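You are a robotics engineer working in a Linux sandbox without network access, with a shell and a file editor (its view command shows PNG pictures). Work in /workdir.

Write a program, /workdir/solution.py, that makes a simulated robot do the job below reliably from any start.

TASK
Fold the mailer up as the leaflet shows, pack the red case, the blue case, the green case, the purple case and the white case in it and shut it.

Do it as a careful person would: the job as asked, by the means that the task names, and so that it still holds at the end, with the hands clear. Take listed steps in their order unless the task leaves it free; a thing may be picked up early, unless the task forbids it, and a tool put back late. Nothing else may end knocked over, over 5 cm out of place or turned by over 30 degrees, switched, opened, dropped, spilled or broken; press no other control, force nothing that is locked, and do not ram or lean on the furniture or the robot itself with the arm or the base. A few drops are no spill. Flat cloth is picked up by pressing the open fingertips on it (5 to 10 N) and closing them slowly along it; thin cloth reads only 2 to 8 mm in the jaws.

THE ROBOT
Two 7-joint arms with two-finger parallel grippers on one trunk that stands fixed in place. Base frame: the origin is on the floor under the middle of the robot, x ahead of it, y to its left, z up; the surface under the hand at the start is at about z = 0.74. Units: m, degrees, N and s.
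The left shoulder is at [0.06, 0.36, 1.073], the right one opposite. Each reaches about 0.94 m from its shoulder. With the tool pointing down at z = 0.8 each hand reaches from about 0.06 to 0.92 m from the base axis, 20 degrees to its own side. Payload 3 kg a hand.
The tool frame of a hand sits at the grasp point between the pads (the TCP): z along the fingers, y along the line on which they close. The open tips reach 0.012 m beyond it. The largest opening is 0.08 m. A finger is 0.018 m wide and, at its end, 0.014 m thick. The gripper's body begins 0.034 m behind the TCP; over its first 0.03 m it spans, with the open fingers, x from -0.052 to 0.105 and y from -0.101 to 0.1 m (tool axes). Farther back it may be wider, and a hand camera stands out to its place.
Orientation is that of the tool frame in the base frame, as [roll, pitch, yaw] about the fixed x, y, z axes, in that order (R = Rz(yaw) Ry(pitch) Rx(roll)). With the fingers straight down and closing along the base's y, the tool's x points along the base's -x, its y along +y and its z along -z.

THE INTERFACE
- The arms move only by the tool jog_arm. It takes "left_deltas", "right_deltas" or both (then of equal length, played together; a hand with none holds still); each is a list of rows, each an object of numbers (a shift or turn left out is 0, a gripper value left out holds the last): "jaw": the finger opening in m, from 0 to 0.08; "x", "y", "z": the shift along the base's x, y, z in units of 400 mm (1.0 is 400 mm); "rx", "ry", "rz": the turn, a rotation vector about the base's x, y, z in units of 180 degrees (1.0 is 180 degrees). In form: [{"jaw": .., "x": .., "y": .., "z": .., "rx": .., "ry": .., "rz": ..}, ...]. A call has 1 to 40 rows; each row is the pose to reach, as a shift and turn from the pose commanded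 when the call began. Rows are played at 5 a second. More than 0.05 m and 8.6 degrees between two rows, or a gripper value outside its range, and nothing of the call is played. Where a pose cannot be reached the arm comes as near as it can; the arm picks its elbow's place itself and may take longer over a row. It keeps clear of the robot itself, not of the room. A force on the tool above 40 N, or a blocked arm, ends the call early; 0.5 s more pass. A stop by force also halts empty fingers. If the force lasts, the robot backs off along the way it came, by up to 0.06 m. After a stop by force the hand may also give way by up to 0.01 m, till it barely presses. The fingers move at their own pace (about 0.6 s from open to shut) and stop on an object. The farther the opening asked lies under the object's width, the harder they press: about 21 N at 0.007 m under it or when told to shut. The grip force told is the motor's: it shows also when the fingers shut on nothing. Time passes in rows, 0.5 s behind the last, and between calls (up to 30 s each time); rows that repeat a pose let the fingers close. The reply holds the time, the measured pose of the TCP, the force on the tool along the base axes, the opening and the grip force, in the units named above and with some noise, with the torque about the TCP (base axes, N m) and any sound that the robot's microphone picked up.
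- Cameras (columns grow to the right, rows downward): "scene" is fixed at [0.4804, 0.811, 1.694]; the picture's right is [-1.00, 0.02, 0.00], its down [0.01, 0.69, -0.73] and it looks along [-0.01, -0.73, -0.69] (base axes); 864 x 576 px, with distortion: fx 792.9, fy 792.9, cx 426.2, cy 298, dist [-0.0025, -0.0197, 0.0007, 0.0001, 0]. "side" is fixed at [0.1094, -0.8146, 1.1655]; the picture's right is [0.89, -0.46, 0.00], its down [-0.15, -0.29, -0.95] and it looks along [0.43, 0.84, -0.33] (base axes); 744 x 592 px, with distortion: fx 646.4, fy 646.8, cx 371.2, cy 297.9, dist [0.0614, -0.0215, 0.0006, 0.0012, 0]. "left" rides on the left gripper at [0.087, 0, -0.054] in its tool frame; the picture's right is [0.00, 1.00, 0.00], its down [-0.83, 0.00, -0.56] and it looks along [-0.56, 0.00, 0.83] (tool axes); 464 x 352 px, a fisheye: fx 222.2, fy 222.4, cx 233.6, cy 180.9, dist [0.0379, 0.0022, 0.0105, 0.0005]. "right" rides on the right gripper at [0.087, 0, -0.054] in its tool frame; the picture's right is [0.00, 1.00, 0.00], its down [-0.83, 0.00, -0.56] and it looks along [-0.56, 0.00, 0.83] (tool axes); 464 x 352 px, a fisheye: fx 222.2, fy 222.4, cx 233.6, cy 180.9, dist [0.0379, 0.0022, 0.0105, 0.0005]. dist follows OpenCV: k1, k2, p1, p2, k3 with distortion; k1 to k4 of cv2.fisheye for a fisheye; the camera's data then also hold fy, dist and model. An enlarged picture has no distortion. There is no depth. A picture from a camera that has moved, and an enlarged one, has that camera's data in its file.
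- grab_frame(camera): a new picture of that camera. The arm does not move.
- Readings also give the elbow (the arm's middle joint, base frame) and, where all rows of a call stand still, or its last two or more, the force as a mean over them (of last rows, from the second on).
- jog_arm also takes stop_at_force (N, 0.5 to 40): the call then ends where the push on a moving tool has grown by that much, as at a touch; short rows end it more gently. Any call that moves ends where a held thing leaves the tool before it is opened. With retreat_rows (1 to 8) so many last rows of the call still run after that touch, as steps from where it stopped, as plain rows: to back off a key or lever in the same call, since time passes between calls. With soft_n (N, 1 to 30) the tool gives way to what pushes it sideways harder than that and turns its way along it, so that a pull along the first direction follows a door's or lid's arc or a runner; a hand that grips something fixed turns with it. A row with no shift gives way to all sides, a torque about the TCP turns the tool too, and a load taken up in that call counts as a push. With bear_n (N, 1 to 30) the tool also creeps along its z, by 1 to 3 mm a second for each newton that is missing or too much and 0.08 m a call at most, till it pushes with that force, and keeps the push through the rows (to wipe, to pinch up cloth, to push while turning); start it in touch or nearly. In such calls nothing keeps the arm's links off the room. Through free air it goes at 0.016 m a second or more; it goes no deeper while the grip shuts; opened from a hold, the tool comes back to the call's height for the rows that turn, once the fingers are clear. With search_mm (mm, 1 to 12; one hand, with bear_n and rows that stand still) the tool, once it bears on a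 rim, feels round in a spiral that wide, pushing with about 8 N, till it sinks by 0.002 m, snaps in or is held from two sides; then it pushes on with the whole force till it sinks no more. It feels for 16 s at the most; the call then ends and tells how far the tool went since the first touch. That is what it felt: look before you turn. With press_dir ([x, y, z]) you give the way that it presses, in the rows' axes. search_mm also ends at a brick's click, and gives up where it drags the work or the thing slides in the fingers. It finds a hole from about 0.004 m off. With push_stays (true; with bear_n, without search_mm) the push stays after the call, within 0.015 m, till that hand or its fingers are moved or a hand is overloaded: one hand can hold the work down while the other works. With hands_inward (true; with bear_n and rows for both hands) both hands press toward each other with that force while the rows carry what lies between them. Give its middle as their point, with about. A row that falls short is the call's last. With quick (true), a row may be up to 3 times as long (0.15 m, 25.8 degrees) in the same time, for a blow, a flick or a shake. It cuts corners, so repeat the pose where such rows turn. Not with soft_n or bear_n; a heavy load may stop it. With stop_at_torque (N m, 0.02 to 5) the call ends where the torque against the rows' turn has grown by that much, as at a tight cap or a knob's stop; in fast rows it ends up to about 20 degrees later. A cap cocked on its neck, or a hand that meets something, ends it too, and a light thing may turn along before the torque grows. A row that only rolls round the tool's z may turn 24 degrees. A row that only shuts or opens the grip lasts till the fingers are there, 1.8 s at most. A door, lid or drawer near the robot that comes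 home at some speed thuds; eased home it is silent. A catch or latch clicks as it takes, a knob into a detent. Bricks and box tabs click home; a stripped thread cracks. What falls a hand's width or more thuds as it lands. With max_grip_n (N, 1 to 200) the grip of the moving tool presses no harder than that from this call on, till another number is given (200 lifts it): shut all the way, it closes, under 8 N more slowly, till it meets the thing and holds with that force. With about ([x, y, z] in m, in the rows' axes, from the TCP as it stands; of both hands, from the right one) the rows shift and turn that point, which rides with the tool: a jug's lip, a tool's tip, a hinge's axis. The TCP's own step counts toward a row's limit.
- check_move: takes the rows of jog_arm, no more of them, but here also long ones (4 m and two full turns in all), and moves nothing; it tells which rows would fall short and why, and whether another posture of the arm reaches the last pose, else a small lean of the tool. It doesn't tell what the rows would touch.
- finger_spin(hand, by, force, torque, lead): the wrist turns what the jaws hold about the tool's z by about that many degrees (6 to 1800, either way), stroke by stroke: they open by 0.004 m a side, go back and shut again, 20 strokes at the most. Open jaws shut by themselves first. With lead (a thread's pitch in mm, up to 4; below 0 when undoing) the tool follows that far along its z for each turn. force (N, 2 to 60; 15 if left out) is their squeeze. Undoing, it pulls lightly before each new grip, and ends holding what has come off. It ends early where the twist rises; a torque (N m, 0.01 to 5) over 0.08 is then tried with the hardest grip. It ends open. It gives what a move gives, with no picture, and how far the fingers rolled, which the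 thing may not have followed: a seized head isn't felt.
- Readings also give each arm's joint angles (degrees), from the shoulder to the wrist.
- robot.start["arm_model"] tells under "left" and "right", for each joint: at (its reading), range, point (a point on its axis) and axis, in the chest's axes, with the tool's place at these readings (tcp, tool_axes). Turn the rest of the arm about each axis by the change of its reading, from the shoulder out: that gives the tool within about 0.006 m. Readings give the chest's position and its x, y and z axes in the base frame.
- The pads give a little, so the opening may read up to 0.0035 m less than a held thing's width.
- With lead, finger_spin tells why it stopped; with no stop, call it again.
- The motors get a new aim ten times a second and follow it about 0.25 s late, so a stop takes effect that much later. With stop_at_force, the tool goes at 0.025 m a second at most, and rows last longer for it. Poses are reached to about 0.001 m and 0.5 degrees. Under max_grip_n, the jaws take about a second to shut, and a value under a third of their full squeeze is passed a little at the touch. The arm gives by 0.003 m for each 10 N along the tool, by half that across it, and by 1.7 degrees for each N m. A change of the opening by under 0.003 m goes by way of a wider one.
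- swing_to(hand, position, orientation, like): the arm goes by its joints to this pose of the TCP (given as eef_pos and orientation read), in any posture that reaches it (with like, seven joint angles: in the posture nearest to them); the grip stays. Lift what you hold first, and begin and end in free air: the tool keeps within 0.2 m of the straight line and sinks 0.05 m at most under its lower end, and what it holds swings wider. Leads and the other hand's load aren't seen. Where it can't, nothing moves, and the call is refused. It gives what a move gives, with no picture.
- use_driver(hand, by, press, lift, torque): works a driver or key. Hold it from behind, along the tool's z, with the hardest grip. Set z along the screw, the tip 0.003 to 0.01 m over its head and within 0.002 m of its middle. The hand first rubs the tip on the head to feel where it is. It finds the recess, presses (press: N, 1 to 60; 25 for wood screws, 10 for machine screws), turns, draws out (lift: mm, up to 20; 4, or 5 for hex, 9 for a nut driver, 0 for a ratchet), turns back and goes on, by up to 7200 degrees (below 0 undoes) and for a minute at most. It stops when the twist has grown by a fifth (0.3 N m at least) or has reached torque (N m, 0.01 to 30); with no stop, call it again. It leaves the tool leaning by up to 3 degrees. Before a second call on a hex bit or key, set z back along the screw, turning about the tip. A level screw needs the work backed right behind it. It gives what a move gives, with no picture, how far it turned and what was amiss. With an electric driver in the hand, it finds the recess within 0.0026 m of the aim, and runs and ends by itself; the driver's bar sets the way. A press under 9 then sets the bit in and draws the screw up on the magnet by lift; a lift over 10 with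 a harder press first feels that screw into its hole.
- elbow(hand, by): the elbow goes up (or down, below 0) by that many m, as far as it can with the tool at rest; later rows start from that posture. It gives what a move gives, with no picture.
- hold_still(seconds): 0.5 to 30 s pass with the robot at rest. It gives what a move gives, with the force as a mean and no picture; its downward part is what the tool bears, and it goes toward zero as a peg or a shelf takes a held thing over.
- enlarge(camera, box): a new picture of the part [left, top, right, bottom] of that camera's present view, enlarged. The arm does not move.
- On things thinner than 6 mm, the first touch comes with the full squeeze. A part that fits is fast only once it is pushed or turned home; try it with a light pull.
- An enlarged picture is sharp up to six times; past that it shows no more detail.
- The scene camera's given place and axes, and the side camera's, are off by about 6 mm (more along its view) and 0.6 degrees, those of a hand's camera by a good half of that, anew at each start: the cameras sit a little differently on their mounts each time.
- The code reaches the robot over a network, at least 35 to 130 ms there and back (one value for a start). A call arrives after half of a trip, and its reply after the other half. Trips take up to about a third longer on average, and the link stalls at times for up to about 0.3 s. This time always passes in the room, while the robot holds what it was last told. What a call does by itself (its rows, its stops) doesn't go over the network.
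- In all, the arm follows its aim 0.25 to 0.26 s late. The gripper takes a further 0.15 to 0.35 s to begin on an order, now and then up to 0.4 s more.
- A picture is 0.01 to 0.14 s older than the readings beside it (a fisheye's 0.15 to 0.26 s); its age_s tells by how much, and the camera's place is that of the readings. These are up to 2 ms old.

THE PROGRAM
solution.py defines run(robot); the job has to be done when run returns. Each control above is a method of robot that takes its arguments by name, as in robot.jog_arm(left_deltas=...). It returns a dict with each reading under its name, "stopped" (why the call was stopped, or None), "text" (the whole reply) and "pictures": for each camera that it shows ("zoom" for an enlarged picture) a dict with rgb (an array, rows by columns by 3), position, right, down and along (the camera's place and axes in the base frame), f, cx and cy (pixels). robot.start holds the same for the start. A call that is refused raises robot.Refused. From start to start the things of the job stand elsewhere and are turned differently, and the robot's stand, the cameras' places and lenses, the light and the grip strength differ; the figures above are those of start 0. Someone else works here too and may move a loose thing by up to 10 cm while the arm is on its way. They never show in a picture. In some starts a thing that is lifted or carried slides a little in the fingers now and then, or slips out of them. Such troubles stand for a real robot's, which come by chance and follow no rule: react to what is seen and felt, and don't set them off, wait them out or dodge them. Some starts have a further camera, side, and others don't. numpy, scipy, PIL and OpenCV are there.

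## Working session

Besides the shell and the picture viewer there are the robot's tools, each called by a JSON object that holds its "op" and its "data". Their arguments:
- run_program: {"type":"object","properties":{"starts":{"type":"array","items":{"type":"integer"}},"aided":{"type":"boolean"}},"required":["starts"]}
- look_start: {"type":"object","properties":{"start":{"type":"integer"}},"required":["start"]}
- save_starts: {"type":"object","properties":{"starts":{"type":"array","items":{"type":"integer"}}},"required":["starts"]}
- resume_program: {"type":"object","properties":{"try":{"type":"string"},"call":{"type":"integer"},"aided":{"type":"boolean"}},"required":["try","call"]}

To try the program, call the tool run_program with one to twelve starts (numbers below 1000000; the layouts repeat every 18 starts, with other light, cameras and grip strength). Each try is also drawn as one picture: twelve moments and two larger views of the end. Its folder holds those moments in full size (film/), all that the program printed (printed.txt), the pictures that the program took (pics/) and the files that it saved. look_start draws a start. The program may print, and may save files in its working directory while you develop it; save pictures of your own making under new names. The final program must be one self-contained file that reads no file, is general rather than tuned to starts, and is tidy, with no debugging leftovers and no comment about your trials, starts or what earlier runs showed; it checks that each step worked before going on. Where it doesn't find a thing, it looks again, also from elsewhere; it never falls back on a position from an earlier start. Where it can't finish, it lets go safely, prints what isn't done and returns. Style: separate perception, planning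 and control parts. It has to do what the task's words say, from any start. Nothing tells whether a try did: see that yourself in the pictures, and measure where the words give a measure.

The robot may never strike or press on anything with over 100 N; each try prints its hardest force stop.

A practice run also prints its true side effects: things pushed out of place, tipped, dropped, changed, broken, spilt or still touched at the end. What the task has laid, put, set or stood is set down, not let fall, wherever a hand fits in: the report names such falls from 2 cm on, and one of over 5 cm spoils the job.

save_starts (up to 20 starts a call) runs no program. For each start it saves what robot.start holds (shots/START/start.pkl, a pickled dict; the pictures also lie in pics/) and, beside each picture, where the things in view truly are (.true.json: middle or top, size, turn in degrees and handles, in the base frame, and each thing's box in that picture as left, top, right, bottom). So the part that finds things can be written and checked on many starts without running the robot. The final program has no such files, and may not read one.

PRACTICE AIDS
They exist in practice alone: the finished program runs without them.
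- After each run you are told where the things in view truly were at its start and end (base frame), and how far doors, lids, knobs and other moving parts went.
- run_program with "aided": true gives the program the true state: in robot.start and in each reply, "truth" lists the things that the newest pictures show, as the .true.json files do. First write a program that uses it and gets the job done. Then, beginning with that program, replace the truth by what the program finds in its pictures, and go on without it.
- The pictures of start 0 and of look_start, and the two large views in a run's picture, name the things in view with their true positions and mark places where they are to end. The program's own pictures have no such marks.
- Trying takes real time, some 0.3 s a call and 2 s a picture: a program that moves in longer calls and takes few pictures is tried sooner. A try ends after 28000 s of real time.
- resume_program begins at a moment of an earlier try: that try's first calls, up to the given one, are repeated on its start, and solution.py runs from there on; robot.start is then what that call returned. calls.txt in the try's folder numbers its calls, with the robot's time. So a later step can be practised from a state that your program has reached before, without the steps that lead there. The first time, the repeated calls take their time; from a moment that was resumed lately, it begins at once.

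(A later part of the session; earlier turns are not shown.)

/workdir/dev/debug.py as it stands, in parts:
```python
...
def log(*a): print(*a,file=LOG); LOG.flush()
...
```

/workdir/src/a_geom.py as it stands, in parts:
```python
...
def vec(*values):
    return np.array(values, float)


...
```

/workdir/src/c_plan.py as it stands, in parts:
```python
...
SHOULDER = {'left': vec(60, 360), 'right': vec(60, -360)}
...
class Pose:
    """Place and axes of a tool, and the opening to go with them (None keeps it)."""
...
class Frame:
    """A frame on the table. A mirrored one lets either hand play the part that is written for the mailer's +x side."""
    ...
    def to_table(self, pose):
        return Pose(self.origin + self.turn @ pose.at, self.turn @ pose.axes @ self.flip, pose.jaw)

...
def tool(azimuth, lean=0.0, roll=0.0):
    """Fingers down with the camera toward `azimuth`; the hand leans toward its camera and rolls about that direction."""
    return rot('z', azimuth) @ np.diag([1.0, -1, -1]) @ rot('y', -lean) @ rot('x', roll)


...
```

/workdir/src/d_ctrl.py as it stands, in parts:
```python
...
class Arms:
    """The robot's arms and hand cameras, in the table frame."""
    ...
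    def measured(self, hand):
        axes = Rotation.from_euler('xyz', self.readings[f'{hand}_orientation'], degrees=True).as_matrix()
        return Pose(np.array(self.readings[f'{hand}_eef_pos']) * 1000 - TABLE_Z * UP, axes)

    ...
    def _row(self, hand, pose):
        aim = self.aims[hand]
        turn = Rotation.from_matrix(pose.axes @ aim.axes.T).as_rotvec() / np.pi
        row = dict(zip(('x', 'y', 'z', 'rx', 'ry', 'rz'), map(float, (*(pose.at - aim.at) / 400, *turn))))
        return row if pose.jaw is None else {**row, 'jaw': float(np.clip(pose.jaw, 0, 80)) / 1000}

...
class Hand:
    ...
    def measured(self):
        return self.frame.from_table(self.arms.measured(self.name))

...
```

```bash
cd /workdir && ./lg 059_start13 4 | head -120
```

```text
== 059_start13
#### 4 folding and latching the front wall (call 115, 293 s)
117 300s lower<touch |l -59,85.2,21.0 F0,-0,-0 j79.9 | 
118 303s touch<pin |l -59,85.9,16.9 F1,-0,0 j79.9 |  touch
119 304s pin<pin_card |l -59,87.4,16.1 F-4,-7,22 j79.9 |  M1.4,2.6,-89 t0
121 311s lower<raise_front |l y88.1 F28 |r 61,-177.5,-7.1 F0,-0,0 j27.8 | 
122 316s raise_front<fold_front |l y88.4 F28 |r 63,-162.1,-7.0 F1,-1,0 j27.8 |  touch
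123 322s raise_front<fold_front |l y89.3 F27 |r 63,-143.0,48.6 F-0,-2,-1 j27.6 | fw=28 wt=9 iw=8 bw=2 M2.5,4.6,-89 t2
124 326s raise_front<fold_front |l y89.3 F26 |r 62,-80.8,77.6 F0,-2,3 j27.6 | fw=85 bw=0 fe+=88 M2.5,4.6,-89 t0
125 332s wait<raise_front |l y89.4 F27 |r y-80.9 F3 | wt=7 iw=6
126 334s raise_front<fold_front |l y89.4 F27 |r 61,-68.3,74.9 F-0,-2,5 j27.3 | fw=93 wt=12 iw=9 fe+=104
127 336s raise_front<fold_front |l y89.5 F26 |r 61,-58.5,69.6 F-1,-1,7 j27.4 | wt=26 iw=12 fe+=111
128 338s raise_front<fold_front |l y89.5 F26 |r 61,-52.3,61.3 F-1,-3,11 j27.4 | wt=47 fe+=104
129 340s raise_front<fold_front |l y89.5 F28 |r 61,-49.6,54.8 F-0,-2,20 j28.1 | iw=29
130 341s press_inner_wall<fold_front |l y89.7 F28 |r 62,-44.9,53.6 F-1,-4,6 j31.7 | wt=50 iw=24 fe+=112
131 343s press_inner_wall<fold_front |l y89.7 F28 |r 61,-41.8,53.9 F4,-9,23 j30.7 | iw=30 fe+=118
132 345s press_inner_wall<fold_front |l y89.7 F28 |r 61,-44.5,53.8 F-1,-2,5 j31.6 | iw=23 fe+=112
133 346s press_inner_wall<fold_front |l y89.7 F28 |r 61,-41.5,52.9 F3,-9,21 j31.0 | iw=37 s+=79 fe+=116
134 348s press_inner_wall<fold_front |l y89.8 F29 |r 61,-44.2,53.0 F-0,-2,4 j31.8 | iw=28 fe+=104
135 350s press_inner_wall<fold_front |l y89.8 F28 |r 61,-41.3,51.7 F2,-7,18 j31.3 | iw=42
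136 352s press_inner_wall<fold_front |l y89.8 F29 |r 62,-43.8,53.8 F-1,-0,4 j32.2 | iw=31 fe+=99
137 353s press_inner_wall<fold_front |l y89.8 F28 |r 62,-40.5,49.6 F1,-4,13 j31.6 | wt=53 iw=46
138 355s press_inner_wall<fold_front |l y89.8 F29 |r 61,-38.2,43.3 F0,0,9 j32.0 | fw=91 wt=46 iw=72 s+=81 fe+=96
139 356s press_inner_wall<fold_front |l y89.8 F29 |r 62,-37.7,38.8 F-1,1,8 j32.2 | iw=80
140 359s press_inner_wall<fold_front |l y89.8 F29 |r 62,-38.5,32.8 F0,2,5 j30.9 | fw=88 wt=49 iw=88 fe+=90
141 360s press_inner_wall<fold_front |l y89.8 F29 |r 62,-39.0,26.8 F-0,3,4 j30.4 | iw=95 s+=84
142 362s press_inner_wall<fold_front |l y89.8 F29 |r 62,-38.2,20.3 F0,2,1 j30.6 | 
143 363s press_inner_wall<fold_front |l y89.8 F29 |r 62,-38.6,16.6 F0,2,2 j30.6 | iw=97
144 365s squeeze_front<fold_front |l y89.6 F29 |r 62,-40.2,15.3 F-1,5,0 j27.1 | iw=102
145 366s squeeze_front<fold_front |l y89.4 F29 |r 62,-42.4,15.2 F-2,5,0 j23.6 | wt=47 iw=108
146 368s squeeze_front<fold_front |l y89.2 F29 |r 62,-45.0,15.4 F-3,5,-0 j19.1 | iw=114
147 370s squeeze_front<fold_front |l y89.4 F29 |r 62,-47.1,16.3 F-1,3,0 j14.8 | fw=90 wt=50 iw=120 s+=86 stopped in row 3 (right hand): the held thing left the tool; the commanded pose is no
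148 372s squeeze_front<fold_front |l y89.1 F30 |r 62,-50.6,19.7 F-1,6,-3 j15.8 | iw=123
149 374s grip<squeeze_front |l y88.9 F30 |r 62,-51.3,19.3 F-1,6,-1 j9.2 | wt=57 M1.4,2.6,-90 t0
150 376s fold_front |l -170,61.8,158.4 F-1,-0,-0 j79.6 | iw=120 fe-=90
151 378s latch_front<fold_front |r 62,-51.7,18.8 F2,-5,15 j9.2 | wt=60
152 379s latch_front<fold_front |r 61,-51.3,16.8 F2,-3,13 j9.2 | 
153 380s latch_front<fold_front |r 61,-50.8,15.2 F1,-3,14 j9.2 | 
154 382s latch_front<fold_front |r 61,-50.7,15.1 F2,-8,20 j9.2 | 
155 383s latch_front<fold_front |r 61,-50.4,15.1 F4,-9,25 j9.2 | 
156 384s latch_front<fold_front |r 61,-50.1,15.1 F3,-7,28 j9.2 | 
157 386s latch_front<fold_front |r 63,-51.2,15.8 F-1,-0,-0 j9.3 | s-=87
158 388s grip<latch_front |r 63,-51.0,16.0 F0,-0,-0 j24.0 | fw=88 wt=47 iw=108 M1.4,-3.4,-89 t0
  FIT 2v matched 0.98 cpu 1.5 err [-0.3 -0.  -0. ] fe+=75/84 fw=46/88 wt=53/47 iw=48/71
163 397s lower<touch |l -58,84.8,20.5 F-0,-0,0 j79.6 | 
164 399s touch<pin |l -59,84.7,16.6 F0,-0,-0 j79.6 |  touch
165 401s pin<pin_card |l -58,85.4,16.1 F-5,-6,22 j79.7 | 
167 405s lower<raise_front |l y85.9 F29 |r 63,-101.2,55.7 F0,0,-1 j28.3 | 
168 409s raise_front<fold_front |l y86.0 F29 |r 62,-54.0,42.5 F0,-0,6 j28.3 | fw=78 wt=42 iw=90 s+=89 fe+=88
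169 414s wait<raise_front |l y86.1 F28 |r y-53.9 F5 |  M1.2,2.2,-84 t0
170 416s raise_front<fold_front |l y86.1 F28 |r 62,-52.8,37.4 F1,6,10 j29.0 | fw=82 wt=36 iw=102
171 418s raise_front<fold_front |l y86.1 F28 |r 62,-57.2,28.5 F-3,5,2 j28.4 | fw=89 wt=47 iw=114
172 421s press_inner_wall<fold_front |l y86.9 F27 |r 63,-44.2,52.0 F-0,-2,-1 j32.2 | wt=34 iw=71
173 423s press_inner_wall<fold_front |l y87.0 F27 |r 63,-41.2,45.9 F0,-1,1 j32.0 | wt=36 iw=76
174 424s press_inner_wall<fold_front |l y87.0 F27 |r 63,-39.4,40.7 F0,-1,2 j32.0 | wt=40 iw=84
175 426s press_inner_wall<fold_front |l y87.0 F27 |r 62,-40.5,36.7 F0,-1,2 j31.5 | iw=90
176 428s press_inner_wall<fold_front |l y87.0 F27 |r 63,-39.8,33.6 F0,-1,2 j30.4 | wt=42 iw=92
177 430s press_inner_wall<fold_front |l y87.1 F27 |r 62,-40.6,26.9 F0,-1,2 j30.7 | iw=99
178 431s press_inner_wall<fold_front |l y87.1 F27 |r 62,-41.0,21.6 F0,-1,2 j30.3 | 
179 433s press_inner_wall<fold_front |l y87.1 F28 |r 62,-40.7,17.9 F-0,-2,2 j30.6 | fw=86
180 434s squeeze_front<fold_front |l y87.2 F28 |r 62,-42.3,17.6 F-1,0,0 j27.6 | iw=106 s+=87
181 436s squeeze_front<fold_front |l y87.2 F28 |r 62,-44.3,17.2 F-2,2,-0 j22.3 | fw=89 iw=113
182 437s squeeze_front<fold_front |l y87.2 F28 |r 63,-46.3,17.3 F-1,3,-2 j18.8 | wt=46 iw=118 stopped in row 3 (right hand): the held thing left the tool; the commanded pose is now the measu
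183 439s squeeze_front<fold_front |l y87.1 F28 |r 62,-48.1,16.8 F1,3,0 j14.8 | wt=48 iw=122
184 440s squeeze_front<fold_front |l y87.0 F29 |r 62,-50.1,20.2 F-0,4,-2 j15.9 | 
185 442s grip<squeeze_front |l y86.9 F29 |r 62,-51.5,20.2 F0,3,-0 j9.3 | fw=91 wt=56
186 444s fold_front |l -169,59.2,159.3 F-0,-1,-1 j79.5 | wt=58 fe-=90
187 446s latch_front<fold_front |r 62,-50.4,19.8 F1,-5,15 j8.8 | 
188 447s latch_front<fold_front |r 62,-50.4,19.7 F2,-4,20 j8.8 | iw=120
189 448s latch_front<fold_front |r 62,-50.1,19.1 F1,-8,24 j8.8 | wt=60
190 450s latch_front<fold_front |r 62,-49.0,15.2 F-1,-1,19 j8.9 | iw=117 M1.4,4.2,-84 t0
191 451s latch_front<fold_front |r 62,-49.0,15.1 F1,-2,24 j8.9 | 
192 452s latch_front<fold_front |r 62,-48.9,15.0 F1,-4,29 j8.9 | 
193 454s latch_front<fold_front |r 63,-50.5,16.8 F1,-0,0 j8.9 | 
194 456s grip<latch_front |r 62,-50.4,17.0 F-0,0,0 j24.3 | fw=88 wt=49 iw=106 M2.7,-3.0,-85 t0
  FIT 2v matched 0.93 cpu 3.9 err [-0.6  0.4 -0.3] fe+=75/84 fw=42/54 wt=75/35 iw=97/72
```

```bash
cd /workdir && ls runs/035* runs/031* runs/027* && cat runs/035*/log.txt 2>/dev/null | head -80; ls dev
```

```text
runs/027_start4:
calls.txt
film
film.png
log.txt
pics
printed.txt
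s_01.png
s_02.png
solution.py

runs/031_start4:
calls.txt
film
film.png
log.txt
pics
printed.txt
s_01.png
s_02.png
s_03.png
s_04.png
solution.py

runs/035_start4:
calls.txt
film
film.png
log.txt
pics
printed.txt
s_01.png
s_02.png
s_03.png
solution.py
start t=274 |l [-118.1   38.6  133.5] F[-0.8  0.6 -0.9] j79.6 |r [ 62.5 -53.7  15.7] F[ 0.4  0.2 -0.3] j9.2 |M[0. 0. 2.] -76.0 t0 | fw=90 iw=110 lbe=89 ls=88 rbe=86 rfe=90 rs=88 wt=71
up t=276 |r [ 62.4 -53.   19.8] F[ 0.  -0.4  0.3] j15.9 |M[-0.7 -2.9  2. ] -76.0 t0 | fw=89 iw=98 lbe=89 ls=87 rbe=85 rfe=89 rs=88 wt=72
sq t=278 |r [ 62.3 -53.1  19.7] F[-0.8 -0.6  1.1] j9.4 |M[-1.   0.2  2. ] -76.0 t0 | fw=90 iw=109 lbe=89 ls=88 rbe=85 rfe=90 rs=88 wt=71
15.5
press t=280 |r [ 62.  -52.3  19.2] F[ 0.9 -3.  12.5] j9.4 |M[-1.9  0.5  2. ] -76.0 t0 | fw=90 iw=108 lbe=89 ls=88 rbe=85 rfe=90 rs=88 wt=73
press t=281 |r [ 62.  -52.3  18.7] F[ 2.6 -4.  14.3] j9.2 |M[-1.9  0.5  1. ] -76.0 t0 | fw=90 iw=104 lbe=89 ls=88 rbe=85 rfe=90 rs=88 wt=77
   ! ['heard: click, click']
press t=282 |r [ 61.8 -52.4  18.3] F[ 2.2 -3.4 17.6] j9.2 |M[-1.9  0.5  1. ] -76.0 t0 | fw=90 iw=100 lbe=89 ls=88 rbe=85 rfe=90 rs=88 wt=80
press t=283 |r [ 61.8 -52.1  16.6] F[ 0.1 -5.2 19.1] j9.3 |M[-1.9  0.5  1. ] -76.0 t0 | fw=90 iw=100 lbe=89 ls=88 rbe=85 rfe=90 rs=88 wt=80
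press t=285 |r [ 61.6 -52.2  15.1] F[ 2.7 -6.5 21. ] j9.2 |M[-1.7  1.5  1. ] -76.0 t0 | fw=90 iw=100 lbe=89 ls=88 rbe=85 rfe=90 rs=88 wt=80
press t=286 |r [ 61.6 -51.9  15. ] F[ 2.  -9.4 27.6] j9.2 |M[-1.7  1.5  1. ] -76.0 t0 | fw=90 iw=100 lbe=89 ls=88 rbe=85 rfe=90 rs=88 wt=80
up t=290 |r [ 61.6 -52.5  90. ] F[-0.6  0.2 -0.2] j24.1 |M[-1.7  1.5  1. ] -75.0 t0 | fw=89 iw=99 lbe=89 ls=88 rbe=85 rfe=89 rs=88 wt=80
press t=294 |r [ -0.1 -41.4  51.4] F[ 1.5 -0.2 10. ] j0.0 |M[-2.4  2.7  1. ] -75.0 t0 | fw=89 iw=99 lbe=89 ls=88 rbe=85 rfe=90 rs=88 wt=80
press t=295 |r [ -0.1 -40.6  50.6] F[ 2.7 -2.5 17.6] j0.0 |M[-2.4  2.7  1. ] -75.0 t0 | fw=90 iw=97 lbe=89 ls=88 rbe=85 rfe=91 rs=88 wt=82
press t=296 |r [ -0.2 -40.4  50.3] F[ 2.7 -2.8 21.4] j0.0 |M[-2.4  2.7  1. ] -75.0 t0 | fw=91 iw=96 lbe=89 ls=88 rbe=85 rfe=91 rs=88 wt=83
up t=298 |r [  0.8 -42.2  90.2] F[0.4 0.8 0.7] j0.0 |M[-2.7  1.7  2. ] -75.0 t0 | fw=89 iw=95 lbe=89 ls=88 rbe=85 rfe=89 rs=88 wt=83
wait t=304 |r [  0.4 -42.2  90.1] F[ 0.1 -0.1 -0.5] j0.0 |M[-2.7  1.7  2. ] -75.0 t0 | fw=89 iw=95 lbe=89 ls=88 rbe=85 rfe=89 rs=88 wt=83
debug.py
e1.py
e10.py
e11.py
e12.py
e13.py
e14.py
e15.py
e16.py
e17.py
e18.py
e19.py
e2.py
e20.py
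e21.py
e22.py
e23.py
e24.py
e25.py
e26.py
e27.py
e28.py
e29.py
e3.py
e30.py
e31.py
e32.py
e4.py
e5.py
e6.py
e7.py
e8.py
e9.py
ed.py
g1.py
g2.py
lay.py
lib.py
load.py
mont.py
rect.py
steps.py
t1.py
t2.py
t3.py
t4.py
t5.py
t6.py
t7.py
vw.py
```

```bash
cd /workdir && ls v start0/pics && cat runs/024*/log.txt | cut -c1-210 | head -70; cat runs/025*/log.txt | cut -c1-210 | head -40
```

```text
start0/pics:
000_left.json
000_left.png
000_right.json
000_right.png
000_scene.json
000_scene.png
000_side.json
000_side.png

v:
m.png
rect.png
scenes0.png
scenes1.png
scenes2.png
start t=177 |l [-58.   -0.5  98.6] F[-0.9  0.8 -1.3] j20.0 |r [82.9 78.9 91.1] F[-0.3 -0.  -0.5] j0.1 |M[0. 0. 1.] -76.0 t0 | lbe=89 lfe=94 ls=76 rbe=86 rs=77
pin t=186 |l [-48.   85.8  14.9] F[-6.7 -5.8 25.7] j79.8 |M[1.2 0.7 1. ] -76.0 t0 | lbe=89 ls=76 rbe=86
low t=190 |r [  -0.9 -150.6   12.4] F[ 0.6 -1.3  1.3] j35.9 |M[1.5 1.7 1. ] -76.0 t0 | lbe=89 ls=76 rfe=85
 push u=6.9 t=195 |r [  -1.  -142.7   12.5] F[ 1.6 -7.9  1.3] j35.7 |M[1.7 2.7 1. ] -77.0 t0 | lbe=89 ls=76 rfe=85
 lifted t=198 |r [   0.9 -141.5   17.8] F[ 2.  -6.3  2.2] j35.5 |M[1.9 3.6 1. ] -76.0 t0 | fw=5 iw=2 lbe=89 ls=76 rfe=85 wt=3
 swapped t=201 |r [   3.  -140.9   17.7] F[ 0.6 -4.5  0.9] j36.3 |M[2.9 3.4 1. ] -76.0 t0 | fw=5 iw=2 lbe=89 ls=76 rfe=85 wt=3
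 both t=202 |r [   0.5 -139.6   12.4] F[ 2.1 -9.7  3.1] j36.2 |M[2.9 3.4 1. ] -76.0 t0 | fw=5 iw=2 lbe=89 ls=76 rfe=85 wt=3
 curl (13, 14) t=204 |r [   0.4 -132.5   34. ] F[ 0.7 -9.3  0.6] j36.2 |M[3.2 4.4 1. ] -76.0 t0 | fw=14 iw=10 lbe=89 ls=76 rfe=85 wt=12
 curl (16, 35) t=206 |r [   0.5 -120.8   48.7] F[ 2.4 -8.   3.1] j36.2 |M[2.2 4.6 1. ] -76.0 t0 | fw=19 iw=14 lbe=89 lfe=94 ls=76 wt=25
 curl (18, 55) t=207 |r [   0.3 -105.5   55.1] F[ 1.  -4.4  0.8] j36.2 |M[2.2 4.6 1. ] -76.0 t0 | fw=19 iw=13 lbe=89 lfe=94 ls=76 wt=49
 curl (20, 75) t=209 |r [ -1.  -94.8  54.5] F[-0.  -5.5  2.3] j36.2 |M[2.2 4.6 1. ] -76.0 t0 | fw=34 iw=8 lbe=89 lfe=94 rfe=85 wt=52
 curl (22, 95) t=210 |r [ -0.7 -84.3  49.1] F[ 0.  -5.7  2.4] j36.2 |M[2.2 4.6 1. ] -76.0 t0 | fw=34 iw=8 lbe=89 lfe=94 rfe=85 wt=86
 curl (40, 92) t=212 |r [ -0.9 -73.6  51.4] F[ 0.2 -4.4  2.4] j36.2 |M[2.2 4.6 1. ] -76.0 t0 | fw=48 iw=8 lbe=89 lfe=94 rfe=85 wt=89
 curl (58, 86) t=214 |r [ -0.5 -60.8  54.4] F[-1.  -2.2  3.1] j36.2 |M[3.2 4.4 1. ] -76.0 t0 | fw=66 iw=6 lbe=89 lfe=94 rfe=88 wt=83
dwelt t=224 |r [ -0.3 -60.5  54.5] F[-0.9 -2.5  2.2] j36.2 |M[3.2 4.4 1. ] -76.0 t0 | fw=67 iw=6 lbe=89 lfe=94 rfe=88 wt=82
rel t=228 |r [   0.4 -147.   110.5] F[ 0.  -0.2  0.1] j36.2 |M[3.2 4.4 1. ] -76.0 t0 | fw=37 iw=2 lbe=89 ls=76 rbe=86 wt=47
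start t=228 |l [-49.5  84.6  14.9] F[-3.4  0.8 27.3] j80.1 |r [  -4.  -151.4  110.3] F[0.3 0.  0.2] j35.9 |M[0. 0. 1.] -76.0 t0 | fw=29 iw=2 lbe=89 ls=76 rbe=86 wt=54
slab t=231 |r [  62.8 -132.3   54.9] F[-0.2  0.3 -0.2] j28.1 |M[0. 0. 1.] -76.0 t0 | fw=29 iw=2 lbe=89 ls=76 rfe=86 wt=54
push t=233 |r [ 62.1 -85.7  67.1] F[-0.9 -1.  -0.7] j27.8 |M[0. 0. 1.] -76.0 t0 | fw=53 iw=3 lbe=89 ls=76 rfe=86 wt=75
push t=235 |r [ 62.7 -66.9  58.7] F[ 0.7 -1.9  3. ] j27.8 |M[0. 0. 1.] -76.0 t0 | fw=68 iw=5 lbe=89 rfe=92 rs=77 wt=85
push t=237 |r [ 62.7 -56.2  53.5] F[ 0.5 -1.8  4.7] j27.8 |M[0. 0. 1.] -76.0 t0 | fw=81 iw=6 lbe=89 rfe=112 rs=81 wt=84
push t=239 |r [ 62.7 -49.3  50.6] F[-0.2 -2.2  5.5] j27.8 |M[0. 0. 1.] -76.0 t0 | fw=90 iw=6 lbe=89 rfe=126 rs=86 wt=83
down t=240 |r [ 62.7 -47.2  50.1] F[ 0.2 -5.  10.7] j27.5 |M[0. 0. 1.] -76.0 t0 | fw=92 iw=6 lbe=89 rfe=130 rs=88 wt=83
down t=241 |r [ 62.7 -46.6  50.2] F[ 2.5 -7.2 21.2] j27.4 |M[0. 0. 1.] -76.0 t0 | fw=92 iw=6 lbe=89 rfe=130 rs=88 wt=84
down t=243 |r [ 62.6 -45.6  50.5] F[  3.8 -12.4  33.8] j26.6 |M[0. 0. 1.] -76.0 t0 | fw=93 iw=6 lbe=89 rfe=131 rs=89 wt=84
   ! ['stopped in row 2 (right hand): the force on the tool passed its limit at 44 N (the readings are from after the stop); the commanded pose is now the measured one']
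down t=244 |r [ 63.1 -43.3  51.9] F[0.2 0.7 3.8] j29.6 |M[-0.   4.1  1. ] -76.0 t0 | fw=92 iw=6 lbe=89 rfe=111 rs=87 wt=83
```

View /workdir/start0/pics/000_scene.png

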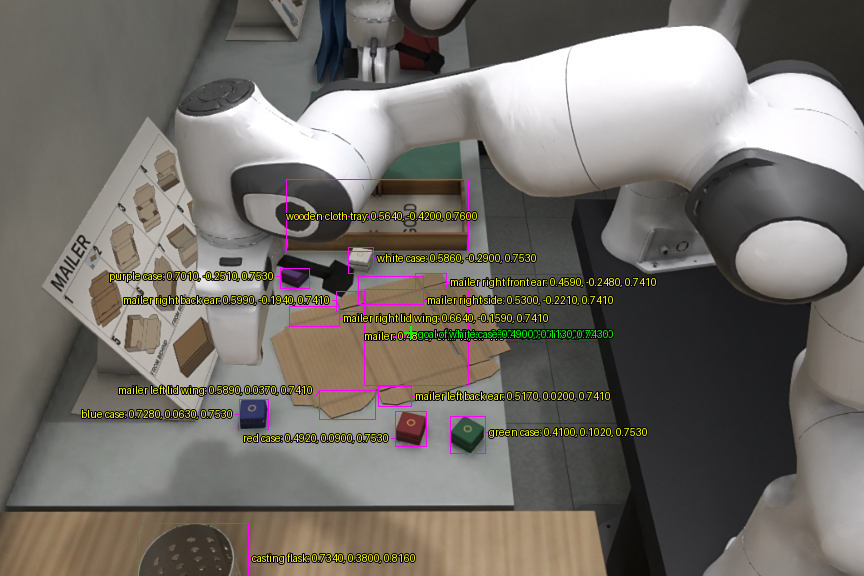

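```bash
cd /workdir && ./lg 059_start13 '1|3' 'travel|lower|touch<' | head -70
```

```text
== 059_start13
#### 1 folding up the sides (call 9, 10 s)
  CASES  blue:[770. 108.] m0.81 e1.6 a0
12 24s move_case<park |l 771,107.3,22.3 F-0,-0,-0 j51.8 | 
13 26s grip<move_case |l 770,107.6,22.5 F-0,0,0 j36.3 | 
14 27s move_case<park |l 770,108.1,68.2 F-0,-1,0 j36.3 | 
15 32s move_case<park |l 785,119.6,68.2 F1,0,-0 j36.3 | 
16 34s set_down_case<move_case |l 785,119.5,26.9 F0,-0,-1 j36.3 | 
17 36s set_down_case<move_case |l 786,119.6,22.5 F0,0,1 j36.3 |  touch
18 38s grip<set_down_case |l 786,119.6,22.5 F-0,0,0 j44.3 | 
19 39s set_down_case<move_case |l 784,119.7,85.1 F-0,1,0 j44.3 | 
23 49s pin<pin_card |l -58,1.4,16.0 F-2,-8,22 j36.4 | 
27 59s pry_up<fold_panel |l y2.5 F28 |r 142,0.4,12.4 F5,0,0 j0.0 | 
28 60s pry_up<fold_panel |l y2.7 F28 |r 142,0.7,12.4 F11,0,1 j0.0 | 
29 62s pry_up<fold_panel |l y2.8 F28 |r 142,0.7,12.4 F11,0,1 j0.0 | 
30 63s pry_up<fold_panel |l y2.9 F28 |r 141,1.1,12.3 F14,-1,3 j0.0 | 
31 69s pry_up<fold_panel |l y3.4 F28 |r 125,-0.3,38.9 F0,0,1 j0.0 | s+=11 M-2.2,2.8,-107 t0
32 70s pry_up<fold_panel |l y3.4 F28 |r 146,-0.1,33.7 F-0,1,-0 j0.0 | 
33 72s fold_panel<fold_sides |l y3.4 F29 |r 145,0.5,13.8 F-0,-0,0 j0.0 | 
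34 76s fold_panel<fold_sides |l y3.6 F28 |r 99,0.0,41.1 F4,0,0 j0.0 | s+=103
35 79s fold_panel<fold_sides |l y3.6 F27 |r 81,0.6,32.5 F9,-4,8 j0.0 | s+=142 fe+=-15 be+=-15
36 91s wait<fold_panel |l y3.7 F27 |r y1.1 F10 | s+=145 fe+=-26 be+=-26
37 94s fold_panel<fold_sides |l y3.8 F27 |r 126,-0.4,63.9 F1,-0,-0 j0.0 | s+=86 fe+=-12 be+=-12
  FIT 2v matched 1.00 cpu 2.1 err [-0.6 -0.4 -0. ] s+=92/86 fe+=-14/-12 be+=-14/-12
44 109s pin<pin_card |r -59,0.6,16.1 F-4,-6,23 j35.6 | 
48 118s pry_up<fold_panel |l 143,-0.4,12.2 F4,1,1 j0.0 |r y1.3 F29 | 
49 119s pry_up<fold_panel |l 143,-0.3,12.3 F10,-1,3 j0.0 |r y1.4 F29 | 
50 121s pry_up<fold_panel |l 143,-0.3,12.3 F11,0,2 j0.0 |r y1.5 F29 | 
51 127s pry_up<fold_panel |l 127,-0.5,37.9 F-0,0,0 j0.0 |r y1.8 F29 | s-=12
52 129s pry_up<fold_panel |l 149,0.2,33.5 F1,0,-0 j0.0 |r y1.9 F29 |  M1.1,2.4,-107 t0
53 130s fold_panel<fold_sides |l 147,0.3,12.7 F-0,0,0 j0.0 |r y1.9 F29 | 
54 135s fold_panel<fold_sides |l 103,0.4,42.4 F4,1,1 j0.0 |r y2.1 F28 | s-=99
55 137s fold_panel<fold_sides |l 84,0.7,33.4 F9,-6,10 j0.0 |r y2.2 F27 | s-=141 fe-=-12 be-=-11
56 150s wait<fold_panel |l y1.1 F9 |r y2.7 F28 | s-=144 fe-=-24 be-=-24
57 152s fold_panel<fold_sides |l 128,0.5,63.7 F-0,0,-1 j0.0 |r y2.6 F28 | s-=86 fe-=-11 be-=-11
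  FIT 2v matched 0.98 cpu 2.4 err [-0.   0.5 -0.1] s-=91/86 fe-=-12/-11 be-=-12/-11
#### 3 folding in the ears (call 69, 177 s)
73 187s pin<pin_card |l -61,0.6,16.2 F-4,-5,18 j35.6 | 
76 196s fold_ear<fold_ears |l y4.2 F21 |r 71,-42.9,38.0 F-1,-0,1 j0.0 | s+=84 fe+=108 M0.2,11.0,-85 t0
77 200s wait<fold_ear |l y4.1 F21 | 
78 202s fold_ear<fold_ears |l y4.0 F21 |r 79,-79.6,75.8 F0,1,1 j0.0 | fe+=62
81 211s fold_ear<fold_ears |l y1.3 F22 |r 71,43.9,37.2 F-0,1,0 j0.0 | be+=151 M-3.8,2.0,-89 t0
82 216s wait<fold_ear |l y1.5 F22 | 
83 218s fold_ear<fold_ears |l y1.6 F20 |r 76,81.3,77.2 F0,0,-2 j0.0 | be+=87
  FIT 2v matched 0.98 cpu 1.4 err [-1.2 -0.2 -0.1] s+=90/82 fe+=59/61 be+=88/87
90 230s pin<pin_card |l -61,0.5,16.2 F-4,-4,17 j36.1 | 
93 239s fold_ear<fold_ears |l y1.0 F21 |r 72,-42.1,35.5 F-1,1,-0 j0.0 | s+=77 fe+=138
94 243s wait<fold_ear |l y1.0 F20 | 
95 245s fold_ear<fold_ears |l y1.0 F20 |r 80,-80.3,76.0 F1,-0,-0 j0.0 | fe+=79
  FIT 2v matched 0.98 cpu 1.7 err [-0.8  0.  -0.1] s+=88/76 fe+=75/79 be+=87/87
102 258s pin<pin_card |r -62,1.6,16.3 F-2,-6,18 j35.5 | 
105 267s fold_ear<fold_ears |l 71,-42.4,36.2 F-1,-0,0 j0.0 |r y2.1 F21 | fe-=141
106 272s wait<fold_ear |r y2.3 F20 | 
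107 274s fold_ear<fold_ears |l 79,-78.0,75.4 F-0,-0,1 j0.0 |r y2.1 F20 | s-=84 fe-=80
110 284s fold_ear<fold_ears |l 72,42.8,35.3 F-1,1,0 j0.0 |r y2.6 F19 | be-=145
111 289s wait<fold_ear |r y2.9 F20 | 
112 291s fold_ear<fold_ears |l 80,79.6,75.4 F-0,1,0 j0.0 |r y3.0 F22 | s-=81 be-=84
  FIT 2v matched 0.98 cpu 1.8 err [-0.6  0.4 -0.1] s+=86/76 s-=90/81 fe-=80/80 be-=85/84
```

```bash
cd /workdir && grep -n -B6 -A3 'passed its' runs/059_start3/log.txt runs/055_start0/log.txt | cut -c1-220 | sed 's/runs\/0//; s/\/log.txt//' | head -60
```

```text
59_start3-8-11 20s lower<touch |r -59,-0.5,21.4 F0,-0,0 j35.6 | 
59_start3-9-12 22s touch<pin |r -60,0.0,17.0 F0,-1,-0 j35.6 |  touch
59_start3-10-13 23s pin<pin_card |r -59,-0.9,16.1 F-2,8,24 j35.4 | 
59_start3-11-14 25s travel<travel |l 147,-0.9,57.7 F1,1,0 j0.0 |r y-1.1 F30 | 
59_start3-12-15 28s lower<touch |l 148,0.7,16.3 F-0,0,-0 j0.0 |r y-1.3 F27 | 
59_start3-13-16 30s touch<pry_up |l 148,-0.1,12.7 F-1,0,0 j0.0 |r y-1.4 F28 |  touch
59_start3:14:17 31s pry_up<fold_panel |l 145,-1.2,12.2 F1,1,2 j0.0 |  stopped in row 5 (left hand): passed its at 40 N 
59_start3:15:  PRINT Looking again: stopped in row 5 (left hand): the force on the tool passed its limit at 40 N (the readings are from after the stop); the commanded pose is now the measured one
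59_start3-16-18 34s travel<views |l 127,10.5,170.1 F-0,0,-0 j79.7 |r -126,76.4,176.2 F-1,1,-0 j79.7 | 
59_start3-17-  FIT 2v matched 0.98 cpu 2.3 err [-1.  -0.2 -0.4] s+=-1/0 fe+=-0/-0 be+=-0/0
59_start3-18-  CASES  white:[764. -64.] m0.64 e131.7 a21
59_start3-19-21 39s travel<travel |l 206,-10.3,200.0 F0,-0,0 j79.7 |r -60,-3.6,57.8 F0,0,-0 j35.6 | 
59_start3-20-22 41s lower<touch |r -59,-1.9,21.9 F-1,-0,0 j35.6 | 
59_start3-21-23 44s touch<pin |r -59,-1.7,16.8 F1,0,0 j35.6 |  touch
59_start3-22-24 45s pin<pin_card |r -59,-2.1,16.1 F-2,7,24 j35.1 | 
59_start3-23-25 47s travel<travel |l 149,-0.7,58.1 F0,-0,1 j0.0 |r y-2.3 F28 | 
59_start3-24-26 50s lower<touch |l 148,-0.5,17.4 F1,-0,0 j0.0 |r y-2.4 F29 |  M0.6,-2.2,105 t0
59_start3:25:27 52s touch<pry_up |l 149,-1.0,12.5 F0,-1,0 j13.9 |r y-2.5 F3 |  stopped in row 9 (left hand): passed its at 40 N 
59_start3:26:  PRINT Looking again: stopped in row 9 (left hand): the force on the tool passed its limit at 40 N (the readings are from after the stop); the commanded pose is now the measured one
59_start3-27-28 55s travel<views |l 125,10.6,169.9 F-0,0,0 j79.9 |r -125,73.6,174.9 F-0,1,0 j79.6 | 
59_start3-28-  FIT 2v matched 0.98 cpu 2.0 err [-2.  -0.7 -0.5] s+=-0/0 fe+=-0/-0 be+=-0/0
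59_start3-29-  CASES  white:[695.  -2.] m0.63 e174.8 a-38
--
59_start3-146-152 384s wait<raise_front |l y85.7 F28 |r y-74.6 F4 |  M1.6,1.9,-75 t0
59_start3-147-153 386s raise_front<fold_front |l y85.9 F27 |r 63,-64.7,72.6 F2,-5,1 j26.9 | fw=95 wt=18 iw=11 s+=80 fe+=130
59_start3-148-154 388s raise_front<fold_front |l y86.0 F27 |r 63,-57.6,67.3 F2,-2,5 j27.7 | fw=97 wt=29 fe+=141
59_start3-149-155 390s raise_front<fold_front |l y86.0 F29 |r 63,-54.5,64.1 F4,-9,18 j26.4 | wt=34 s+=76 fe+=134
59_start3-150-156 392s raise_front<fold_front |l y86.3 F27 |r 63,-53.6,59.1 F7,-15,27 j25.4 | fw=92 wt=51 fe+=103
59_start3-151-157 393s press_inner_wall<fold_front |l y90.0 F28 |r 64,-50.1,57.1 F6,-19,15 j29.1 | iw=8 M2.8,6.8,-74 t0
59_start3:152:158 395s press_inner_wall<fold_front |r 64,-46.8,61.1 F2,-1,8 j31.5 | fw=94 wt=47 fe+=107 M2.4,8.9,-72 t0 stopped in row 4 (right hand): passed its at 57 N 
59_start3:153:  PRINT Looking again: stopped in row 4 (right hand): the force on the tool passed its limit at 57 N (the readings are from after the stop); the commanded pose is now the measured one
59_start3-154-159 398s travel<views |l -125,81.1,175.5 F-0,-0,0 j79.9 |r 125,10.9,165.1 F0,0,-1 j80.1 | fw=56 wt=26 iw=2 fe+=83 s-=76 M0.1,43.7,-67 t0
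59_start3-155-  FIT 2v matched 0.89 cpu 3.2 err [-0.2  0.1  0.4] s+=84/77 s-=85/76 fw=47/56 wt=44/26 iw=-3/2
59_start3-156-#### FAILED it did not work in 2 tries
--
55_start0-52-56 124s lower:1015<touch<pry_up |l 149,-0.6,13.4 F-0,0,-1 j0.0 |r F29 |  M-1.1,1.1,-69 t0
55_start0-53-57 125s touch:1021<pry_up<fold_panel |l 150,-1.3,12.7 F0,-0,1 j0.0 |r F28 |  touch
55_start0-54-58 128s pry_up:1043<fold_panel<fold_sides |l 142,-0.2,12.6 F1,-0,-0 j0.0 |r F28 | 
55_start0-55-59 130s pry_up:1043<fold_panel<fold_sides |l 141,0.0,12.7 F11,-0,5 j0.0 |r F29 | 
55_start0-56-60 136s pry_up:1052<fold_panel<fold_sides |l 125,-0.1,39.4 F0,1,1 j0.0 |r F28 | s-=13
55_start0-57-61 137s pry_up:1053<fold_panel<fold_sides |l 145,1.0,35.0 F0,1,1 j0.0 |r F30 | 
55_start0:58:62 138s fold_panel:1065<fold_sides |l 143,1.3,12.4 F-0,0,1 j0.0 |  stopped in row 1 (left hand): the force on the tool passed its limit at 40 N (the readings are from after the stop); the comma
55_start0:59:  PRINT Looking again: stopped in row 1 (left hand): the force on the tool passed its limit at 40 N (the readings are from after the stop); the commanded pose is now the measured one
55_start0-60-63 139s lift:1034<free_hands<fold_sides |l 439,20.9,169.7 F0,0,-0 j0.0 | 
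55_start0-61-64 141s lift:1034<free_hands<fold_sides |r 514,-168.7,168.8 F1,0,-1 j0.0 | 
55_start0-62-65 143s travel:973<views<near_views |l -121,90.4,170.1 F0,1,-0 j79.7 |r 123,-3.4,171.3 F0,-0,0 j80.0 | 
```

```bash
cd /workdir && grep -n -B5 -A2 'OOR' runs/059_start0/log.txt runs/059_start3/log.txt | cut -c1-260 | sed 's/runs\/0//; s/\/log.txt//' | head -50; head -3 runs/059_start0/log.txt; grep mailer runs/059_start0/log.txt | head -3; head -c 1200 runs/059_start0/calls.txt; cat x/near.py; cat runs/060*/log.txt | tail -30 | cut -c1-200
```

```text
59_start0-103-106 263s lower<touch |r -61,0.5,21.0 F-1,-0,0 j35.7 | 
59_start0-104-107 265s touch<pin |r -61,0.4,16.8 F-1,-0,0 j35.7 |  touch
59_start0-105-108 267s pin<pin_card |r -61,0.6,16.3 F-2,-3,19 j35.1 | 
59_start0-106-109 270s travel<travel |l 128,-84.1,57.1 F0,-1,0 j0.3 |r y0.7 F22 | 
59_start0-107-110 271s lower<fold_ear |l 128,-83.5,34.7 F1,0,0 j0.3 |r y0.7 F21 | 
59_start0:108:111 274s fold_ear<fold_ears |l 85,-87.8,34.8 F-0,-1,0 j0.3 |r y0.8 F21 | s-=90 fe-=45 left hand OOR: row 9 (row 9: the arm would meet the other arm; short by 0.005 m and 0.0 degrees)
59_start0-109-112 278s wait<fold_ear |r y0.9 F21 | 
59_start0:110:113 279s fold_ear<fold_ears |l 85,-87.7,34.8 F1,-1,-0 j0.3 |r y1.0 F20 |  left hand OOR: row 1 (row 1: the arm would meet the other arm; short by 0.022 m and 0.0 degrees)
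59_start0-111-  PRINT Looking again: a pose was out of reach
59_start0-112-114 282s travel<views |l -131,37.9,169.4 F-0,0,-0 j80.1 |r 130,48.6,168.6 F0,0,-0 j80.2 | s-=86 fe-=23 M10.7,9.5,-91 t0
--
59_start0-115-118 290s lower<touch |r -61,-0.1,21.0 F1,0,-0 j36.3 | 
59_start0-116-119 292s touch<pin |r -61,0.2,16.7 F0,-0,0 j36.3 |  touch
59_start0-117-120 294s pin<pin_card |r -61,0.3,16.2 F-2,-5,19 j35.8 | 
59_start0-118-121 296s travel<travel |l 128,-84.2,59.0 F-0,0,-1 j0.0 |r y0.5 F21 | 
59_start0-119-122 298s lower<fold_ear |l 128,-83.9,36.5 F0,-0,-1 j0.0 |r y0.5 F22 | 
59_start0:120:123 300s fold_ear<fold_ears |l 85,-88.4,35.4 F1,-0,0 j0.0 |r y0.6 F20 | fe-=46 left hand OOR: row 9 (row 9: the arm would meet the other arm; short by 0.005 m and 0.0 degrees)
59_start0-121-124 305s wait<fold_ear |r y0.8 F20 | 
59_start0:122:125 306s fold_ear<fold_ears |l 85,-88.5,35.4 F0,-1,-0 j0.0 |r y0.8 F20 |  left hand OOR: row 1 (row 1: the arm would meet the other arm; short by 0.022 m and 0.0 degrees)
59_start0-123-  PRINT Looking again: a pose was out of reach
59_start0-124-126 308s travel<views |l -131,40.0,169.8 F-0,1,-0 j79.7 |r 130,46.4,168.9 F0,0,-0 j79.4 | fe-=24 M10.6,9.1,-90 t0
--
59_start0-128-130 315s lower<touch |r -61,-0.2,20.7 F0,-0,1 j35.7 | 
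59_start0-129-131 317s touch<pin |r -61,-0.3,16.8 F0,-0,-0 j35.7 |  touch
59_start0-130-132 319s pin<pin_card |r -61,0.6,16.2 F-2,-4,18 j35.6 | 
59_start0-131-133 322s travel<travel |l 128,-85.2,58.2 F-1,-0,0 j0.0 |r y0.7 F20 | 
59_start0-132-134 323s lower<fold_ear |l 126,-84.1,36.0 F-0,-1,0 j0.0 |r y0.8 F19 | 
59_start0:133:135 326s fold_ear<fold_ears |l 86,-89.6,36.3 F1,1,-1 j0.0 |r y0.9 F20 | fe-=44 left hand OOR: row 9 (row 9: the arm would meet the other arm; short by 0.007 m and 0.0 degrees)
59_start0-134-  PRINT Looking again: a pose was out of reach
59_start0-135-136 328s travel<views |l -131,42.2,170.0 F-0,0,-0 j80.0 |r 129,44.6,169.2 F0,0,-0 j80.0 | fe-=25 M7.2,8.7,-90 t0
--
59_start0-139-140 336s lower<touch |r -61,0.2,20.3 F0,-0,1 j36.0 | 
59_start0-140-141 338s touch<pin |r -61,0.1,16.7 F-0,-0,-1 j36.0 |  touch
59_start0-141-142 339s pin<pin_card |r -61,0.3,16.2 F1,-4,18 j36.2 | 
59_start0-142-143 342s travel<travel |l 126,-84.8,58.3 F-1,-0,-0 j0.0 |r y0.5 F21 | 
59_start0-143-144 344s lower<fold_ear |l 128,-83.7,36.6 F0,-0,-0 j0.0 |r y0.6 F21 | 
59_start0:144:145 346s fold_ear<fold_ears |l 85,-89.3,36.1 F0,-1,0 j0.0 |r y0.6 F20 | fe-=45 left hand OOR: row 9 (row 9: the arm would meet the other arm; short by 0.006 m and 0.0 degrees)
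59_start0-145-  PRINT Looking again: a pose was out of reach
59_start0-146-146 349s travel<views |l -131,43.6,169.1 F-0,1,0 j79.9 |r 131,42.4,169.0 F0,0,-0 j79.7 | fe-=25 M9.4,8.3,-89 t0
--
59_start3-129-135 337s raise_front<fold_front |l y86.5 F30 |r 62,-164.4,-5.0 F1,0,0 j28.3 |  touch
59_start3-130-136 342s raise_front<fold_front |l y87.8 F27 |r 63,-145.1,50.3 F1,-2,-1 j27.9 | fw=27 wt=10 iw=8 M1.7,3.6,-89 t2
59_start3-131-137 347s raise_front<fold_front |l y87.8 F27 |r 61,-79.8,79.5 F-1,-1,-1 j27.9 | fw=88 wt=7 iw=6 fe+=89 M1.7,3.6,-89 t0
59_start3-132-138 352s wait<raise_front |l y87.9 F27 | 
59_start3-133-139 354s raise_front<fold_front |l y88.1 F26 |r 62,-66.5,77.0 F0,-5,2 j27.5 | fw=92 wt=14 iw=11 fe+=108
59_start3:134:140 356s raise_front<fold_front |l y88.1 F27 |r 62,-63.5,75.3 F1,-4,5 j27.7 | wt=17 fe+=111 right hand OOR: row 4 (row 4: the arm would meet the other arm; short by 0.003 m and 0.0 degrees)
59_start3:135:141 356s raise_front<fold_front |l y88.1 F27 |r 62,-63.5,75.3 F-0,-3,6 j27.7 |  right hand OOR: row 1 (row 1: the arm would meet the other arm; short by 0.011 m and 0.0 degrees)
59_start3-136-  PRINT Looking again: a pose was out of reach
59_start3-137-142 359s travel<views |l -131,46.0,164.4 F-0,-0,0 j80.1 |r 132,42.8,168.9 F0,1,0 j80.1 | fw=52 wt=5 iw=1 fe+=82 M-2.6,53.7,-75 t0
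#### 0 finding the mailer and the cases (call 0, 0 s)
1 2s travel<views |l 580,149.3,330.2 F-0,0,-0 j80.1 |r 579,-150.1,329.4 F-0,0,0 j80.0 |  M489.0,-114.0,-69 t0
4 6s travel<views |l -143,32.7,149.6 F0,-0,-0 j80.1 |r 100,-58.6,150.3 F-0,-1,1 j80.0 | 
#### 0 finding the mailer and the cases (call 0, 0 s)
  mailer [ 488.1 -113.3  -69.3] edge [343.8 -12.   -2. ] station [427.  -64.9 -92. ] lead 1
#### 2 bringing the mailer to the edge of the table (call 78, 192 s)
1 2.5 s jog_arm
2 2.6 s grab_frame
3 2.8 s grab_frame
4 6.3 s jog_arm
5 6.5 s grab_frame
6 6.6 s grab_frame
7 10.3 s jog_arm
8 10.4 s grab_frame
9 10.6 s grab_frame
10 18.6 s jog_arm
11 18.7 s grab_frame
12 22.5 s jog_arm
13 24.1 s jog_arm
14 25.5 s jog_arm
15 27.7 s jog_arm
16 30.1 s jog_arm
17 32.0 s jog_arm
18 33.4 s jog_arm
19 35.1 s jog_arm
20 39.2 s jog_arm
21 39.3 s grab_frame
22 42.9 s jog_arm
23 44.5 s jog_arm
24 45.9 s jog_arm
25 47.1 s jog_arm
26 49.5 s jog_arm
27 51.5 s jog_arm
28 53.2 s jog_arm
29 54.8 s jog_arm
30 58.6 s jog_arm
31 60.8 s jog_arm
32 62.8 s jog_arm
33 64.7 s jog_arm
34 66.9 s jog_arm
35 69.3 s jog_arm
36 71.7 s jog_arm
37 74.1 s jog_arm
38 75.5 s jog_arm
39 81.4 s jog_arm
40 82.6 s jog_arm
41 84.2 s jog_arm
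42 88.7 s jog_arm
43 91.3 s jog_arm
44 103.9 s hold_still
45 106.3 s jog_arm
46 108.9 s jog_arm
47 109.0 s grab_frame
48 109.2 s grab_frame
49 114.4 s jog_arm
50 116.6 s jog_arm
51 118.6 s jog_arm
52 120.4 s jog_arm
53 123.6 s jog_arm
54 126.0 s jog_arm
55 128.1 s jog_arm
56 130.5 s jog_arm
57 132.1 s jog_arm
58 138.0 s jog_arm
59 139.2 s jog_arm
60 140.8 s jog_arm
61 145.3 s jog_arm
62 146.8 s jog_arm
63 150.0 s jog_arm
64 150.1 s grab_frame
65 150
def run(robot):
    A=Arms(robot)
    for st in (435,-100),(435,70),(585,-80):
        for lean in 0,10,-6:
          for side in 1,-1:
            F=Frame((*st,-90),side); lead,pin=hand_at((*st,-90),side),hand_at((*st,-90),-side); o=''
            A.travel({pin:F.to_table(fingertip((-75,0,150),tool(180,lean),(0,0),36)),lead:F.to_table(Pose(vec(170,0,182),tool(0),0))})
            for dy,dz in (-150,60),(-150,20),(-88,20),(-45,20),(0,20),(45,20),(85,20),(150,20):
                xs=np.arange(150,20,-5.); P=[Pose(vec(170,dy,162+dz),tool(0))]+[Pose(vec(x,dy,162+dz),tool(0)) for x in xs]
                r=robot.check_move(**{lead+'_deltas':[A._row(lead,F.to_table(p)) for p in P]})['text']
                m=re.search(r'rows? (\d+)',r); o+=f' {75+xs[max(0,int(m[1])-2)]:4.0f}' if m and 'other arm' in r else '   ok' if not m else '    ?'
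            log(st,lean,'lead',lead[0],o,np.round(A.readings[pin+'_joint angles'])[[0,2,4]])
    log(r)
(435, -100) 0 lead r    ok    ?   ok   ok   ok   ok   ok   ok [23. 23. -9.]
(435, -100) 0 lead l   120  120  125  105   ok   ok   ok   ok [14. 12.  2.]
(435, -100) 10 lead r    ok    ?   ok   ok   ok   ok   ok   ok [19. 25.  5.]
(435, -100) 10 lead l   115  105  120  110   ok   ok   ok   ok [19.  6. 21.]
(435, -100) -6 lead r    ok    ?   ok  100  110   ok   ok   ok [ 24.  23. -14.]
(435, -100) -6 lead l   130  125  130  105  110  100   ok   ok [14. 14. -8.]
(435, 70) 0 lead r   115  110  120   ok   ok   ok   ok   ok [12. 19.  1.]
(435, 70) 0 lead l    ok   ok   ok   ok   ok   ok   ok   ok [23. 21. -6.]
(435, 70) 10 lead r   110  100  115  100   ok   ok   ok   ok [16. 13. 21.]
(435, 70) 10 lead l    ok   ok   ok   ok   ok   ok   ok   ok [21. 22.  9.]
(435, 70) -6 lead r   125  120  125  100  120  100   ok   ok [12. 20. -7.]
(435, 70) -6 lead l    ok   ok   ok  100  115  100   ok   ok [ 24.  21. -13.]
(585, -80) 0 lead r    ok   ok   ok   ok   ok   ok   ok   ok [ 20.  16. -10.]
(585, -80) 0 lead l   120  120  125  115   ok   ok   ok   ok [ 9. 13. -6.]
(585, -80) 10 lead r    ok   ok   ok   ok   ok   ok   ok   ok [14. 20. -1.]
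(585, -80) 10 lead l   105  100  115   ok   ok   ok   ok   ok [ 4. 16.  9.]
(585, -80) -6 lead r   105  105  105  100  110  100   ok  100 [ 22.  15. -16.]
(585, -80) -6 lead l   135  130  135  115  115  105   ok  105 [ 11.  12. -13.]
left hand would fall short: row 26, 27 (row 26: the arm would meet the other arm; short by 0.005 m and 0.0 degrees; no clear posture reaches the last pose from here; it does with the tool turned by [-
```

```bash
cd /workdir && cat > x/near2.py <<'EOF'
def run(robot):
    A=Arms(robot)
    F=Frame((427,-64.9,-92),-1); lead,pin='left','right'
    def probe(tag):
        o=''
        for dy,z in (-88,25),(-45,25),(45,25),(-65,75):
            xs=np.arange(150,20,-5.); P=[Pose(vec(170,dy,z),tool(0,2))]+[Pose(vec(x,dy,z),tool(0,2)) for x in xs]
            r=robot.check_move(**{lead+'_deltas':[A._row(lead,F.to_table(p)) for p in P]})['text']
            m=re.search(r'rows? (\d+)',r); o+=f' {xs[max(0,int(m[1])-2)]:4.0f}' if m and 'other arm' in r else '   ok' if not m else '    ?'
        log(tag,o,'pin',np.round(A.readings[pin+'_joint angles']),np.round(np.array(A.readings[pin+'_elbow'])*1000),'lead',np.round(A.readings[lead+'_joint angles']),np.round(np.array(A.readings[lead+'_elbow'])*1000))
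    A.readings=robot.hold_still(seconds=.5); A.aims={h:A.measured(h) for h in SHOULDER}
    probe('as is')
    for h in lead,pin:
        for by in 0.1,-0.03,-0.05,-0.05,0.2:
            try:
                A.readings=r=robot.elbow(hand=h,by=by); A.aims={h:A.measured(h) for h in SHOULDER}; probe(f'{h} {by}')
            except robot.Refused as e: log(h,by,e)
    log(r['text'])
    log(robot.start.get('arm_model'))
EOF
./mk dev 0 x/near2.py; grep -nE '^(108|109|110) ' runs/059_start0/calls.txt
```

```text
108:108 267.2 s jog_arm
109:109 269.6 s jog_arm
110:110 271.3 s jog_arm
```

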